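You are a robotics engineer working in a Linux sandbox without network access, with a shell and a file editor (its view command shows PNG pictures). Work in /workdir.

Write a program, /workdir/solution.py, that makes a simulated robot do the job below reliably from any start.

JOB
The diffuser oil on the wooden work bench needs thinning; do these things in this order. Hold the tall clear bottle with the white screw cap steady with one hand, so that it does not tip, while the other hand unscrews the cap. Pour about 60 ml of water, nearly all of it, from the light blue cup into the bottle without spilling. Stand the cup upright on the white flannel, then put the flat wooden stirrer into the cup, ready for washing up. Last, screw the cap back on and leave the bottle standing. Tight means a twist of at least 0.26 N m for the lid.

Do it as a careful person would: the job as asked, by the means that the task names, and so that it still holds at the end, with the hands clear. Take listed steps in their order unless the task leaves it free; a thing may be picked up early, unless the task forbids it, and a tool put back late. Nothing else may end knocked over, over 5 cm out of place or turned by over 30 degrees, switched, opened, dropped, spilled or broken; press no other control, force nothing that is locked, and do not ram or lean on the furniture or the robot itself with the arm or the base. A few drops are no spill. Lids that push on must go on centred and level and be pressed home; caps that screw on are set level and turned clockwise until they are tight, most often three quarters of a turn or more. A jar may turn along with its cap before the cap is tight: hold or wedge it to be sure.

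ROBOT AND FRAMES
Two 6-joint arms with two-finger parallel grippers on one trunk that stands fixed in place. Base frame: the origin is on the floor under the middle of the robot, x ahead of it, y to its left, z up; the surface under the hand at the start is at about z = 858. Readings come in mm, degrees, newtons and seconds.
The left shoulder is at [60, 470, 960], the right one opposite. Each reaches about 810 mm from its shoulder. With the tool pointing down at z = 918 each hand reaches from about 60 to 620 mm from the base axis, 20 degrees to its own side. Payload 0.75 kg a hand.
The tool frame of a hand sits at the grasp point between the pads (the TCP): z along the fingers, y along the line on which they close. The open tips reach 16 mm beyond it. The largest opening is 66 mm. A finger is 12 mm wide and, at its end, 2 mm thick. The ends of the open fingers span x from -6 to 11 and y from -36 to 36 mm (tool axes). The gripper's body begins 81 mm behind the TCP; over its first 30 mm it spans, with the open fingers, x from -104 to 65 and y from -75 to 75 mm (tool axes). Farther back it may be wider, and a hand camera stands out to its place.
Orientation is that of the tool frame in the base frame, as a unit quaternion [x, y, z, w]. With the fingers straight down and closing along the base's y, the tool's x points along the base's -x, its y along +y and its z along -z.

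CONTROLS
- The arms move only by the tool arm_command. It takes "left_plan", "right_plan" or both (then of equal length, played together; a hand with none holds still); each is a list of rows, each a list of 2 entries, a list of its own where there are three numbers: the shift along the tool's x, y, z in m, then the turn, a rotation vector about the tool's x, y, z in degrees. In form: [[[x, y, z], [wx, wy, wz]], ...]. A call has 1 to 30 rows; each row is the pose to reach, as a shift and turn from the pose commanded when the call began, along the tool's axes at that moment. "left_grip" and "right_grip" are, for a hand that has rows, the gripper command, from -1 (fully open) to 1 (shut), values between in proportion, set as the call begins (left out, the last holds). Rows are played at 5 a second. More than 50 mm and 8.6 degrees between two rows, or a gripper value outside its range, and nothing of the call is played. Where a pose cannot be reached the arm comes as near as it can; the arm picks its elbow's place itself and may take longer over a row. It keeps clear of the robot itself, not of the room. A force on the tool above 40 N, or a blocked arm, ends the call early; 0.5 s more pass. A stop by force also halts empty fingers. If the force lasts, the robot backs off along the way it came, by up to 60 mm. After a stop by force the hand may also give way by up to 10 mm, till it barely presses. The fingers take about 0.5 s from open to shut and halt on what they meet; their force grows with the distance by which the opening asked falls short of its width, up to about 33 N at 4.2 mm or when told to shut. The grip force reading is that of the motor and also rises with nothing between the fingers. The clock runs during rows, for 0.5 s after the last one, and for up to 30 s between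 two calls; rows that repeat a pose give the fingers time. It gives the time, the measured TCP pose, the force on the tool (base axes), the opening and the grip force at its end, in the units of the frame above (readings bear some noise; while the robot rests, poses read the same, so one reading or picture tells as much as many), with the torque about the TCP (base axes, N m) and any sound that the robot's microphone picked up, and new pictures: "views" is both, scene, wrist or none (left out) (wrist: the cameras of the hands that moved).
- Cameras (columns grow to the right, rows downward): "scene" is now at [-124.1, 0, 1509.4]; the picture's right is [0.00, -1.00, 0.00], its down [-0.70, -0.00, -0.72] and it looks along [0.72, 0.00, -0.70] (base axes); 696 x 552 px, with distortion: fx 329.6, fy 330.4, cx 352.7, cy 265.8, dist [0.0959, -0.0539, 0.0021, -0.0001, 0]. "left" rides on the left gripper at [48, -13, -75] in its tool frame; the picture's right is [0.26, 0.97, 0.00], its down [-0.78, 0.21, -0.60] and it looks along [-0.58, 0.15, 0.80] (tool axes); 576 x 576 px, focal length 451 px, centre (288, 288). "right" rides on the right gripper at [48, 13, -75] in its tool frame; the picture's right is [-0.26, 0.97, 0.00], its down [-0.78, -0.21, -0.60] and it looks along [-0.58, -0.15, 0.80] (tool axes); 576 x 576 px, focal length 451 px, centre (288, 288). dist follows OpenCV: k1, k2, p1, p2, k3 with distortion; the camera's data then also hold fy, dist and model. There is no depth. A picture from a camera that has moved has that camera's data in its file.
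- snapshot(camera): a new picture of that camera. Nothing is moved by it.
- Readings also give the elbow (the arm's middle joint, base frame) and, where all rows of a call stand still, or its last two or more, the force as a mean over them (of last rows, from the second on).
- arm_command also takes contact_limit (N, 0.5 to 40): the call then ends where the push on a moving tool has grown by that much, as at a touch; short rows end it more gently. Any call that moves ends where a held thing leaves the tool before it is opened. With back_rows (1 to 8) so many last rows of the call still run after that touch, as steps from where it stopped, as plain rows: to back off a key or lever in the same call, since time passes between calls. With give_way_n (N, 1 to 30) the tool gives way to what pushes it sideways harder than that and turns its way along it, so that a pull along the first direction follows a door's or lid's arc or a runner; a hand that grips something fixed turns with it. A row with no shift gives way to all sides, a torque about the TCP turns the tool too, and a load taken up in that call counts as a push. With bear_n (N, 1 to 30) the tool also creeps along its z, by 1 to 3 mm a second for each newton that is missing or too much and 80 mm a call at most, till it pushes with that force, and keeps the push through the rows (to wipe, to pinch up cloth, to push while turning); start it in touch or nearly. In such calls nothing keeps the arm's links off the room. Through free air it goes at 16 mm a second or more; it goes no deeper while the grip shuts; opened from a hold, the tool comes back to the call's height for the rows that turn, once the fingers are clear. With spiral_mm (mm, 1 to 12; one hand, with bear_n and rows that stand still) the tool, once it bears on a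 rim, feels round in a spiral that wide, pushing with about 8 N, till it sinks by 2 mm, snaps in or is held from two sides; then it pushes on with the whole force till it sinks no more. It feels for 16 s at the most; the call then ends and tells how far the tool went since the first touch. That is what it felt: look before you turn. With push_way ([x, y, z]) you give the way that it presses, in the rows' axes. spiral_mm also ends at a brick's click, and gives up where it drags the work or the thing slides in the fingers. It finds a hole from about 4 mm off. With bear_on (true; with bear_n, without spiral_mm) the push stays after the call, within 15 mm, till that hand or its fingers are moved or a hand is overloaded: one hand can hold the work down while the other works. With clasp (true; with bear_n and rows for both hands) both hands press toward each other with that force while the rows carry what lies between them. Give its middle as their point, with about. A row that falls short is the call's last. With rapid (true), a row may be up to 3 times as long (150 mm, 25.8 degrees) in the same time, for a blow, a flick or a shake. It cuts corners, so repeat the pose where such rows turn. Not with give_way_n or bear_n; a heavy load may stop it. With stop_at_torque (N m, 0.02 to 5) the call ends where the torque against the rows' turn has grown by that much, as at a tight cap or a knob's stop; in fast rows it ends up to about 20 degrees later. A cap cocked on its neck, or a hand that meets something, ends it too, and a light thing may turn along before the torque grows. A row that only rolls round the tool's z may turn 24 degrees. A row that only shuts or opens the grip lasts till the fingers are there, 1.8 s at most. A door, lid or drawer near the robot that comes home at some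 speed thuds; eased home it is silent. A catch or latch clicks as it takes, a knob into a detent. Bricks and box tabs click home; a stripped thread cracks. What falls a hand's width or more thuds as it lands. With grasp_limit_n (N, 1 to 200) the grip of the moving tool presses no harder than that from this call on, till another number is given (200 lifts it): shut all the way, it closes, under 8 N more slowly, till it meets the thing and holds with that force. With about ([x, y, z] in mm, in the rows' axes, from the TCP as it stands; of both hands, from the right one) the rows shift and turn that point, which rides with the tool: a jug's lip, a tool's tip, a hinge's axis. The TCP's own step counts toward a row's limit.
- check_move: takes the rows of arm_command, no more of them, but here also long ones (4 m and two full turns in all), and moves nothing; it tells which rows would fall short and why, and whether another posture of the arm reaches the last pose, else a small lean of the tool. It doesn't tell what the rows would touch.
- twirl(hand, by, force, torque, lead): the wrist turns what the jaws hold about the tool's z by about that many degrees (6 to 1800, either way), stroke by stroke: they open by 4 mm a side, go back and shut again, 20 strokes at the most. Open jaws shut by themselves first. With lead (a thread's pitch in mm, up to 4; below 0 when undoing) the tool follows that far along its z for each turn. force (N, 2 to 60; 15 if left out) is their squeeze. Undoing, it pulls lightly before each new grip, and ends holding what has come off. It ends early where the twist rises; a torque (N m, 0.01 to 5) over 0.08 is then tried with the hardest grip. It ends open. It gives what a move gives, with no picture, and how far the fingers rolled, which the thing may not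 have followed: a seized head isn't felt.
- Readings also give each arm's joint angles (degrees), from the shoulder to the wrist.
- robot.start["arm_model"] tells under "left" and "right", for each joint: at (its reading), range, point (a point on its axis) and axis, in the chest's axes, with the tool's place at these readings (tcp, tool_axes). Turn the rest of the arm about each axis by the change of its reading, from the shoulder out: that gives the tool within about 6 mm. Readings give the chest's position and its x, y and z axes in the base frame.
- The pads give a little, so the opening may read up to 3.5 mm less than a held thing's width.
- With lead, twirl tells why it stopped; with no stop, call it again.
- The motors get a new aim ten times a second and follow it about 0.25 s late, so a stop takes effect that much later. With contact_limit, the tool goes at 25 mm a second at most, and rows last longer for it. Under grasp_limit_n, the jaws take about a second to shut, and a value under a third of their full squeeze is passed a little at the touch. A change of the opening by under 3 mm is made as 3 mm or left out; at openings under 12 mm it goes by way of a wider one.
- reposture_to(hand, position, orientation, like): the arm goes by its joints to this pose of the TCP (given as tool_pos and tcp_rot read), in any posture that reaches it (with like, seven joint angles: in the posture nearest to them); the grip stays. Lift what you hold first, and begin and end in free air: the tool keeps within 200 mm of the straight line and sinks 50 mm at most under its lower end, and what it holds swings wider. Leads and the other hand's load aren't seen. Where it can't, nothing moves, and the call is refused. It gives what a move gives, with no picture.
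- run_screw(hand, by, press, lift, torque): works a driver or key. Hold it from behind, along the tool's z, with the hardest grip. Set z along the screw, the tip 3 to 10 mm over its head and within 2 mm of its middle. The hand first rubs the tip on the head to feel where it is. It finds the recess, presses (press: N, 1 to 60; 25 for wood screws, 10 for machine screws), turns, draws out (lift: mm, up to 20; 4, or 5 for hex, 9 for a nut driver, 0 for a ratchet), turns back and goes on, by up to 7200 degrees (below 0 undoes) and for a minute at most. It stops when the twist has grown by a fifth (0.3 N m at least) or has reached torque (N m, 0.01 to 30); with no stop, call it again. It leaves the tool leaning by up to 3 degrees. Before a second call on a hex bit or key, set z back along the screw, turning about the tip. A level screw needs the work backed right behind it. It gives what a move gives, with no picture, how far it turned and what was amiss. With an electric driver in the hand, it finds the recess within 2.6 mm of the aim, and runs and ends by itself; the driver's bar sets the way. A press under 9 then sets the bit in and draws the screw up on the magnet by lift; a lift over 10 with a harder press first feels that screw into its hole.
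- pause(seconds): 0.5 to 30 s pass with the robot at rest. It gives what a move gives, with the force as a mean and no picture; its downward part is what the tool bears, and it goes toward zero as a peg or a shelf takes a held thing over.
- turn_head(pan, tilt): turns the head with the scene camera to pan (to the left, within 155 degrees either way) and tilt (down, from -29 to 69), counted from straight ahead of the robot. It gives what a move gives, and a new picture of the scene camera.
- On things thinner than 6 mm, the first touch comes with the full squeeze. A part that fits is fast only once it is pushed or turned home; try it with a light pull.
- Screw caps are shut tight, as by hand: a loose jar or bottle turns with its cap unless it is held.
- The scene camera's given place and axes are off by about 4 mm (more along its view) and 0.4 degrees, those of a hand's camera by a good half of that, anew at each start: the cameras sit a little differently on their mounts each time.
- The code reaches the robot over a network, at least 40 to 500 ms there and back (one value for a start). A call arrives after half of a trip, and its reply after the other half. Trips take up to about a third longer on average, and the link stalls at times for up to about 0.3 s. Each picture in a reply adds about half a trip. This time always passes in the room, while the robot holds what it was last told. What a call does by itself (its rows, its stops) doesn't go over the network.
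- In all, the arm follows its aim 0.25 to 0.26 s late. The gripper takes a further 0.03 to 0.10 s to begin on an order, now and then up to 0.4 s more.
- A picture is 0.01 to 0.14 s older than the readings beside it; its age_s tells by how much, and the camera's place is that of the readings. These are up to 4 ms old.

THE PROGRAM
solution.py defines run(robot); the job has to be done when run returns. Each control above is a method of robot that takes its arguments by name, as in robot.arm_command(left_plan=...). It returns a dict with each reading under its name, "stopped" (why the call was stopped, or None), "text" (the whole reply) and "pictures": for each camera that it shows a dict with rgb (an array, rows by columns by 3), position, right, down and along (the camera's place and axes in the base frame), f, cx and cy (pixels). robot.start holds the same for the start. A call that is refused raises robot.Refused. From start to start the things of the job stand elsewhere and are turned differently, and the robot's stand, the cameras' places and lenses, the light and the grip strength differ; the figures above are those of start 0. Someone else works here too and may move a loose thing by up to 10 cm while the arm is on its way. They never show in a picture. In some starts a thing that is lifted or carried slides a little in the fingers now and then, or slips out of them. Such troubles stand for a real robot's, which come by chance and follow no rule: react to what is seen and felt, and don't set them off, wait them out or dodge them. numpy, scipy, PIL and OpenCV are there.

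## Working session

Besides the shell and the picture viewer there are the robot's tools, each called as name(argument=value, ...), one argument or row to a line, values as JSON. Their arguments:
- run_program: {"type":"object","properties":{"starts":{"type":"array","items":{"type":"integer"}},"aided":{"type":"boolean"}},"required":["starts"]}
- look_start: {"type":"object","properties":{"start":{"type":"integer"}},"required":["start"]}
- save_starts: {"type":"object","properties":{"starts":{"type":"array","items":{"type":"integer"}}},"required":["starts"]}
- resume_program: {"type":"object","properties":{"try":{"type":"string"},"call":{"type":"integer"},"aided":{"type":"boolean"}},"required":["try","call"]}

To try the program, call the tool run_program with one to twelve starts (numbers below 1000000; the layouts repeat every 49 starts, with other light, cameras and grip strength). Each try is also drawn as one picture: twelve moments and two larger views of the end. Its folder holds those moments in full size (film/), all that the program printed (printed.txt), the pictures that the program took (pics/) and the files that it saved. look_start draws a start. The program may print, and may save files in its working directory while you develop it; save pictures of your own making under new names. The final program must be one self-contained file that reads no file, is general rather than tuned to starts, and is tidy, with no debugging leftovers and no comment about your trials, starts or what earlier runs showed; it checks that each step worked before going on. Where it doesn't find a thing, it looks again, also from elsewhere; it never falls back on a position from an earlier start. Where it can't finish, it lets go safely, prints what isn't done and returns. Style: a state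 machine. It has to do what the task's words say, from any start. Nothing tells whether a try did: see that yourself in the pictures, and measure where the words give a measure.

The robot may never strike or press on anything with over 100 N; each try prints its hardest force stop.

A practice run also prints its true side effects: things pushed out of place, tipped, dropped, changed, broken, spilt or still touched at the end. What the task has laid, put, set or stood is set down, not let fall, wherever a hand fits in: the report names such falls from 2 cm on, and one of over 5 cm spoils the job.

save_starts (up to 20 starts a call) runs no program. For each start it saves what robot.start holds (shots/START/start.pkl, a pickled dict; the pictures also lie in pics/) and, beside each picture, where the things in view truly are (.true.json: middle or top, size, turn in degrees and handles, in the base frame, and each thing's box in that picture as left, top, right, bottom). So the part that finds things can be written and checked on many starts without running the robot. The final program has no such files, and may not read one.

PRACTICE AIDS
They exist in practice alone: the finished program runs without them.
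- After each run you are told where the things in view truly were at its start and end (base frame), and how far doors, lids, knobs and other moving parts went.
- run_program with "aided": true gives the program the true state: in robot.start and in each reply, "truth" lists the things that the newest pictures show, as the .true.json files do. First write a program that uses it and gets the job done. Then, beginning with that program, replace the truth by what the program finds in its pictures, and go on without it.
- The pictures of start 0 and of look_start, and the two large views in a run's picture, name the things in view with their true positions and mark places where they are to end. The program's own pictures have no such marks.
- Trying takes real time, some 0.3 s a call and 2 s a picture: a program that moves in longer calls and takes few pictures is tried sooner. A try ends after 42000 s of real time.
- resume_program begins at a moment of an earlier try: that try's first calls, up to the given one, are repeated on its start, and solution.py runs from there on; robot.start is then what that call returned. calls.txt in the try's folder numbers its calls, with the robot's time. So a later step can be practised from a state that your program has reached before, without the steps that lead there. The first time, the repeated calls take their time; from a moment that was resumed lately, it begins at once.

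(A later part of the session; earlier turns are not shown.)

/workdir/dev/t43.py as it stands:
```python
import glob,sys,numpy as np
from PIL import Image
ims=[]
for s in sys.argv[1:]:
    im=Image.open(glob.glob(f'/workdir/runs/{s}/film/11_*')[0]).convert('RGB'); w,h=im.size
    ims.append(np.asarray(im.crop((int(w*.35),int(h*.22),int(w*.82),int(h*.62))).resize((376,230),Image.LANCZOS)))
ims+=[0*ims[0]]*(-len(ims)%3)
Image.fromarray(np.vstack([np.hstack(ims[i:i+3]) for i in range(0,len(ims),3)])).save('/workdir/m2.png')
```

run_program(
  starts=[2091,2073,2075,2092,2098],
)

```text
start 2091: the program ran to its end; ended at 753 s after 330 calls; force stops 0; side effects: none; picture: runs/051_start2091/film.png
truly, at the start (base frame, mm): diffuser oil bottle middle [592.0, 185.0, 976.0], turned -51.0 degrees; soaking beaker middle [489.0, 280.0, 912.0], turned 97.0 degrees; face flannel middle [530.0, -138.0, 872.0], its own corners [[445.0, -61.0, 872.0], [453.0, -218.0, 872.0], [610.0, -213.0, 872.0], [602.0, -56.0, 872.0]], 100% lying open; wooden stirrer middle [409.0, 311.0, 872.0], turned 102.0 degrees; lid middle [592.0, 185.0, 1071.0], turned -51.0 degrees
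truly, at the end (base frame, mm): diffuser oil bottle middle [592.0, 188.0, 976.0], turned -34.0 degrees; soaking beaker middle [525.0, -138.0, 917.0], turned 69.0 degrees; face flannel middle [530.0, -138.0, 872.0], its own corners [[445.0, -61.0, 872.0], [453.0, -218.0, 872.0], [610.0, -213.0, 872.0], [602.0, -56.0, 872.0]], 100% lying open; wooden stirrer middle [504.0, -125.0, 957.0], turned -32.0 degrees; lid middle [592.0, 188.0, 1071.0], turned -103.0 degrees
truly, parts that move: stud press lever turns from 0 (shut) to 32 (open) degrees: -0 at the start, -0 to -0 on the way, -0 at the end; electric toothbrush power button slides from 0 (shut) to 3 (open) mm: -0 at the start, -0 to -0 on the way, -0 at the end; stud press ram slides from 0 (shut) to 37 (open) mm: 0 at the start, 0 to 0 on the way, 0 at the end; battery tester test button slides from 0 (shut) to 3 (open) mm: -0 at the start, -0 to -0 on the way, -0 at the end; label printer print button slides from 0 (shut) to 3 (open) mm: -0 at the start, -0 to -0 on the way, -0 at the end; right bench unit top drawer slides from 0 (shut) to 504 (open) mm: 0 at the start, 0 to 0 on the way, 0 at the end; hot towel cabinet door turns from 0 (shut) to 88 (open) degrees: 0 at the start, 0 to 0 on the way, 0 at the end

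start 2073: the program ran to its end; ended at 671 s after 292 calls; force stops 0; side effects: none; picture: runs/051_start2073/film.png
truly, at the start (base frame, mm): diffuser oil bottle middle [461.0, 47.0, 969.0], turned -42.0 degrees; soaking beaker middle [379.0, 385.0, 905.0], turned 10.0 degrees; face flannel middle [405.0, -216.0, 866.0], its own corners [[322.0, -137.0, 866.0], [327.0, -294.0, 866.0], [484.0, -293.0, 866.0], [480.0, -135.0, 866.0]], 100% lying open; wooden stirrer middle [308.0, 282.0, 866.0], turned -93.0 degrees; stud press lever middle [648.0, -330.0, 1090.0], turned to -0.0 degrees (shut 0.0, open 32.0); spare brush head middle [543.0, 553.0, 870.0], turned -97.0 degrees; make-up brush middle [555.0, 428.0, 870.0], turned -75.0 degrees; leather tab middle [587.0, -373.0, 867.0], turned -99.0 degrees; rechargeable battery middle [579.0, 281.0, 874.0], turned -87.0 degrees; wide-tooth comb middle [624.0, 530.0, 866.0], turned -81.0 degrees; leather tab middle [581.0, -273.0, 867.0], turned -79.0 degrees
truly, at the end (base frame, mm): diffuser oil bottle middle [459.0, 44.0, 969.0], turned -42.0 degrees; soaking beaker middle [390.0, -200.0, 910.0], turned -89.0 degrees; face flannel middle [405.0, -216.0, 866.0], its own corners [[322.0, -137.0, 866.0], [327.0, -294.0, 866.0], [484.0, -293.0, 866.0], [480.0, -135.0, 866.0]], 100% lying open; wooden stirrer middle [374.0, -181.0, 951.0], turned -51.0 degrees; stud press lever middle [648.0, -330.0, 1090.0], turned to -0.0 degrees (shut 0.0, open 32.0); spare brush head middle [543.0, 553.0, 870.0], turned -97.0 degrees; make-up brush middle [555.0, 428.0, 870.0], turned -75.0 degrees
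truly, parts that move: stud press lever turns from 0 (shut) to 32 (open) degrees: -0 at the start, -0 to -0 on the way, -0 at the end; stud press ram slides from 0 (shut) to 37 (open) mm: 0 at the start, 0 to 0 on the way, 0 at the end; hot towel cabinet door turns from 0 (shut) to 88 (open) degrees: 0 at the start, 0 to 0 on the way, 0 at the end; electric toothbrush power button slides from 0 (shut) to 3 (open) mm: -0 at the start, -0 to -0 on the way, -0 at the end; battery tester test button slides from 0 (shut) to 3 (open) mm: -0 at the start, -0 to -0 on the way, -0 at the end; label printer print button slides from 0 (shut) to 3 (open) mm: -0 at the start, -0 to -0 on the way, -0 at the end; battery charger switch slides from 0 (shut) to 14 (open) mm: 0 at the start, 0 to 0 on the way, 0 at the end; left bench unit top drawer slides from 0 (shut) to 504 (open) mm: 0 at the start, 0 to 0 on the way, 0 at the end
Trouble in putting the stirrer into the cup: the left arm was stopped: stopped in row 6 (left hand): the held thing left the tool; the commanded pose is now the measured one

start 2075: the program ran to its end; ended at 582 s after 268 calls; force stops 0; side effects: none; picture: runs/051_start2075/film.png
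truly, at the start (base frame, mm): diffuser oil bottle middle [439.0, 98.0, 968.0], turned -165.0 degrees; soaking beaker middle [429.0, 224.0, 904.0], turned -74.0 degrees; face flannel middle [367.0, -197.0, 865.0], its own corners [[287.0, -115.0, 865.0], [286.0, -273.0, 865.0], [444.0, -276.0, 865.0], [444.0, -118.0, 865.0]], 100% lying open; wooden stirrer middle [281.0, 395.0, 865.0], turned 157.0 degrees; stud press lever middle [607.0, -317.0, 1089.0], turned to -0.0 degrees (shut 0.0, open 32.0); make-up brush middle [535.0, 443.0, 869.0], turned -76.0 degrees; spare brush head middle [527.0, 568.0, 869.0], turned -98.0 degrees; leather tab middle [544.0, -359.0, 866.0], turned -100.0 degrees; lid middle [439.0, 98.0, 1063.0], turned -165.0 degrees; rechargeable battery middle [555.0, 295.0, 873.0], turned -88.0 degrees; rechargeable battery middle [556.0, 267.0, 873.0], turned -88.0 degrees; wide-tooth comb middle [607.0, 543.0, 864.0], turned -82.0 degrees; leather tab middle [541.0, -259.0, 866.0], turned -80.0 degrees; sponge middle [636.0, -417.0, 878.0]; stud press ram middle [673.0, -315.0, 979.0], slid to 0.0 (shut 0.0, open 37.0); battery tray middle [556.0, 251.0, 868.0], turned -88.0 degrees
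truly, at the end (base frame, mm): diffuser oil bottle middle [440.0, 96.0, 968.0], turned 159.0 degrees; soaking beaker middle [367.0, -196.0, 909.0], turned -152.0 degrees; face flannel middle [367.0, -197.0, 865.0], its own corners [[287.0, -115.0, 865.0], [286.0, -273.0, 865.0], [444.0, -276.0, 865.0], [444.0, -118.0, 865.0]], 100% lying open; wooden stirrer middle [350.0, -178.0, 950.0], turned -46.0 degrees; stud press lever middle [607.0, -317.0, 1089.0], turned to -0.0 degrees (shut 0.0, open 32.0); make-up brush middle [535.0, 443.0, 869.0], turned -76.0 degrees; spare brush head middle [527.0, 568.0, 869.0], turned -98.0 degrees; lid middle [440.0, 96.0, 1063.0], turned -3.0 degrees; leather tab middle [544.0, -359.0, 866.0], turned -100.0 degrees
truly, parts that move: stud press lever turns from 0 (shut) to 32 (open) degrees: -0 at the start, -0 to -0 on the way, -0 at the end; stud press ram slides from 0 (shut) to 37 (open) mm: 0 at the start, 0 to 0 on the way, 0 at the end; hot towel cabinet door turns from 0 (shut) to 88 (open) degrees: 0 at the start, 0 to 0 on the way, 0 at the end; hot towel cabinet switch slides from 0 (shut) to 14 (open) mm: 0 at the start, 0 to 0 on the way, 0 at the end; electric toothbrush power button slides from 0 (shut) to 3 (open) mm: -0 at the start, -0 to -0 on the way, -0 at the end; battery tester test button slides from 0 (shut) to 3 (open) mm: -0 at the start, -0 to -0 on the way, -0 at the end; label printer print button slides from 0 (shut) to 3 (open) mm: -0 at the start, -0 to -0 on the way, -0 at the end; right bench unit top drawer slides from 0 (shut) to 504 (open) mm: 0 at the start, 0 to 0 on the way, 0 at the end

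start 2092: the program ran to its end; ended at 656 s after 273 calls; force stops 0; side effects: none; picture: runs/051_start2092/film.png
truly, at the start (base frame, mm): diffuser oil bottle middle [491.0, 3.0, 961.0], turned 127.0 degrees; soaking beaker middle [398.0, 256.0, 897.0], turned 71.0 degrees; face flannel middle [367.0, -275.0, 858.0], its own corners [[294.0, -187.0, 858.0], [280.0, -344.0, 858.0], [436.0, -361.0, 858.0], [450.0, -204.0, 857.0]], 100% lying open; wooden stirrer middle [307.0, 70.0, 857.0], turned -104.0 degrees; stud press lever middle [595.0, -417.0, 1082.0], turned to -0.0 degrees (shut 0.0, open 32.0); leather tab middle [528.0, -453.0, 859.0], turned -105.0 degrees; leather tab middle [534.0, -353.0, 859.0], turned -85.0 degrees; stud press ram middle [661.0, -421.0, 972.0], slid to 0.0 (shut 0.0, open 37.0); spare brush head middle [594.0, 472.0, 862.0], turned -103.0 degrees; sponge middle [615.0, -518.0, 871.0]; make-up brush middle [591.0, 346.0, 862.0], turned -81.0 degrees
truly, at the end (base frame, mm): diffuser oil bottle middle [491.0, 5.0, 961.0], turned 123.0 degrees; soaking beaker middle [364.0, -269.0, 902.0], turned -27.0 degrees; face flannel middle [367.0, -275.0, 858.0], its own corners [[294.0, -187.0, 858.0], [280.0, -344.0, 858.0], [436.0, -361.0, 858.0], [450.0, -204.0, 857.0]], 100% lying open; wooden stirrer middle [345.0, -252.0, 943.0], turned -44.0 degrees; stud press lever middle [595.0, -417.0, 1082.0], turned to -0.0 degrees (shut 0.0, open 32.0); leather tab middle [528.0, -453.0, 859.0], turned -105.0 degrees; stud press ram middle [661.0, -421.0, 972.0], slid to 0.0 (shut 0.0, open 37.0); leather tab middle [534.0, -353.0, 859.0], turned -85.0 degrees
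truly, parts that move: stud press lever turns from 0 (shut) to 32 (open) degrees: -0 at the start, -0 to -0 on the way, -0 at the end; stud press ram slides from 0 (shut) to 37 (open) mm: 0 at the start, 0 to 0 on the way, 0 at the end; hot towel cabinet door turns from 0 (shut) to 88 (open) degrees: 0 at the start, 0 to 0 on the way, 0 at the end; label printer print button slides from 0 (shut) to 3 (open) mm: -0 at the start, -0 to -0 on the way, -0 at the end; electric toothbrush power button slides from 0 (shut) to 3 (open) mm: -0 at the start, -0 to -0 on the way, -0 at the end; battery tester test button slides from 0 (shut) to 3 (open) mm: -0 at the start, -0 to -0 on the way, -0 at the end; left bench unit top drawer slides from 0 (shut) to 504 (open) mm: 0 at the start, 0 to 0 on the way, 0 at the end

start 2098: the program ran to its end; ended at 596 s after 254 calls; force stops 0; side effects: none; picture: runs/051_start2098/film.png
truly, at the start (base frame, mm): diffuser oil bottle middle [434.0, -68.0, 970.0], turned -175.0 degrees; soaking beaker middle [492.0, 39.0, 906.0], turned 26.0 degrees; face flannel middle [369.0, -453.0, 866.0], its own corners [[294.0, -366.0, 866.0], [283.0, -523.0, 866.0], [439.0, -537.0, 866.0], [451.0, -380.0, 866.0]], 100% lying open; wooden stirrer middle [307.0, -88.0, 866.0], turned -136.0 degrees; stud press lever middle [599.0, -590.0, 1091.0], turned to -0.0 degrees (shut 0.0, open 32.0); leather tab middle [538.0, -527.0, 868.0], turned -84.0 degrees; label roll middle [572.0, -418.0, 878.0], turned -92.0 degrees; leather tab middle [534.0, -627.0, 868.0], turned -104.0 degrees; signet ring middle [598.0, 496.0, 873.0], turned -72.0 degrees; stud press ram middle [665.0, -592.0, 980.0], slid to 0.0 (shut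 0.0, open 37.0); flower brooch middle [617.0, 442.0, 873.0], turned -92.0 degrees; trinket dish middle [620.0, 500.0, 871.0], turned -92.0 degrees; lid middle [434.0, -68.0, 1065.0], turned -175.0 degrees; electric toothbrush middle [609.0, -260.0, 971.0], turned -92.0 degrees; silver bangle middle [622.0, 552.0, 873.0], turned -92.0 degrees; spare brush head middle [581.0, 299.0, 871.0], turned -102.0 degrees
truly, at the end (base frame, mm): diffuser oil bottle middle [435.0, -67.0, 970.0], turned 168.0 degrees; soaking beaker middle [367.0, -454.0, 911.0], turned -42.0 degrees; face flannel middle [369.0, -453.0, 866.0], its own corners [[294.0, -366.0, 866.0], [283.0, -523.0, 866.0], [439.0, -537.0, 866.0], [451.0, -380.0, 866.0]], 100% lying open; wooden stirrer middle [382.0, -474.0, 952.0], turned 124.0 degrees; stud press lever middle [599.0, -590.0, 1091.0], turned to -0.0 degrees (shut 0.0, open 32.0); leather tab middle [538.0, -527.0, 868.0], turned -84.0 degrees; label roll middle [572.0, -418.0, 878.0], turned -92.0 degrees; electric toothbrush power button middle [594.0, -259.0, 963.0], slid to -0.0 (shut 0.0, open 3.0); lid middle [435.0, -67.0, 1065.0], turned -12.0 degrees; leather tab middle [534.0, -627.0, 868.0], turned -104.0 degrees
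truly, parts that move: stud press lever turns from 0 (shut) to 32 (open) degrees: -0 at the start, -0 to -0 on the way, -0 at the end; stud press ram slides from 0 (shut) to 37 (open) mm: 0 at the start, 0 to 0 on the way, 0 at the end; label printer print button slides from 0 (shut) to 3 (open) mm: -0 at the start, -0 to -0 on the way, -0 at the end; electric toothbrush power button slides from 0 (shut) to 3 (open) mm: -0 at the start, -0 to -0 on the way, -0 at the end; ultrasonic cleaner start button slides from 0 (shut) to 3 (open) mm: -0 at the start, -0 to -0 on the way, -0 at the end; battery tester test button slides from 0 (shut) to 3 (open) mm: -0 at the start, -0 to -0 on the way, -0 at the end; ultraviolet steriliser start button slides from 0 (shut) to 3 (open) mm: -0 at the start, -0 to -0 on the way, -0 at the end; ultraviolet steriliser lid turns from 0 (shut) to 100 (open) degrees: -0 at the start, -0 to -0 on the way, -0 at the end
```

```bash
cd /workdir/dev; R=$(cd ../runs; ls -d 051_*); timeout 550 python t41.py $R; python t43.py $R
```

```text
(no output)
```

View /workdir/m.png

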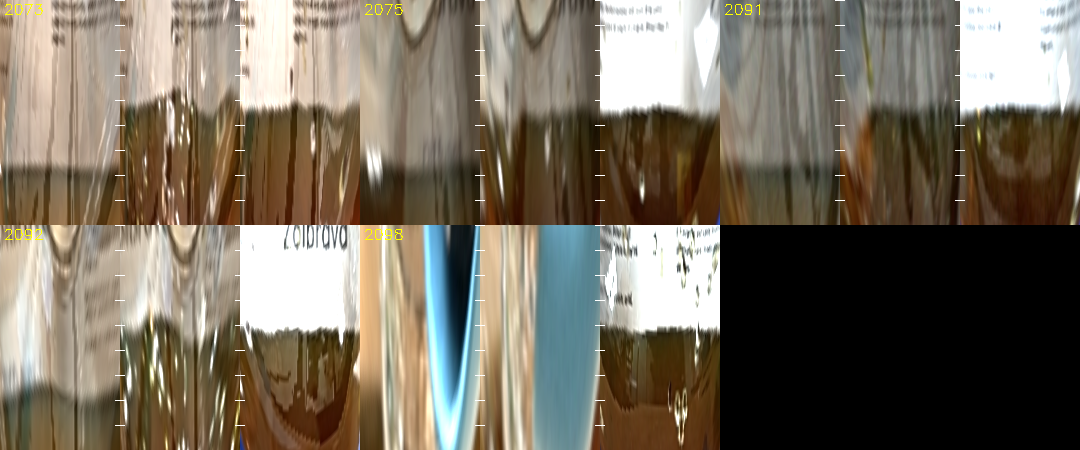

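View /workdir/m2.png

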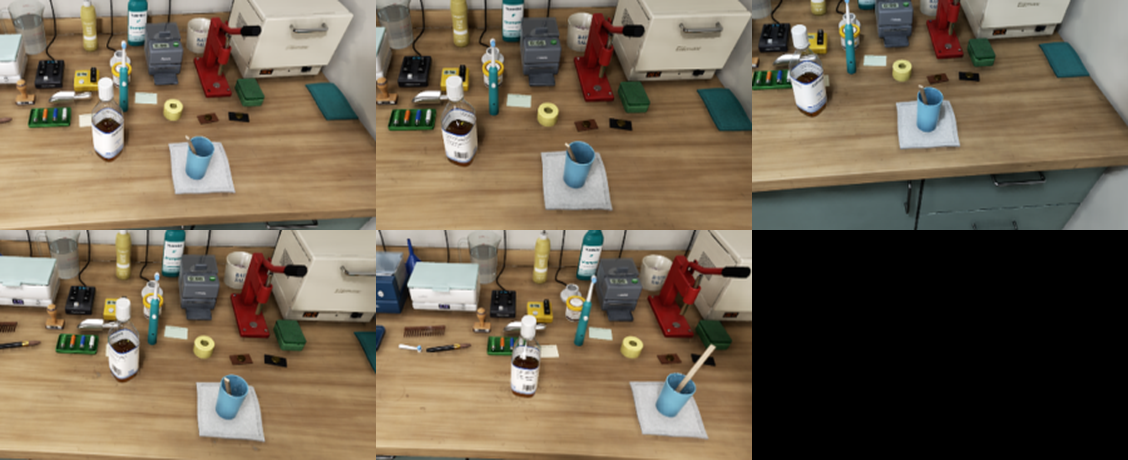

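```bash
cd /workdir; cmp solution.py runs/051_start2098/solution.py && cmp solution.py runs/049_start2018/solution.py && echo "same as tried"; grep -nE "open\(|pickle|import os|CFG|print\(" solution.py; awk 'length>120' solution.py | wc -l; cat runs/049_*/printed.txt runs/051_*/printed.txt | grep -c "Not done"
```

```text
same as tried
1528:                print(f"Trouble in {STEPS[self.step]}: {trouble}")
1893:        print("Not done: " + ", ".join(steps[steps.index(STEPS[self.step]):]))
0
0
```

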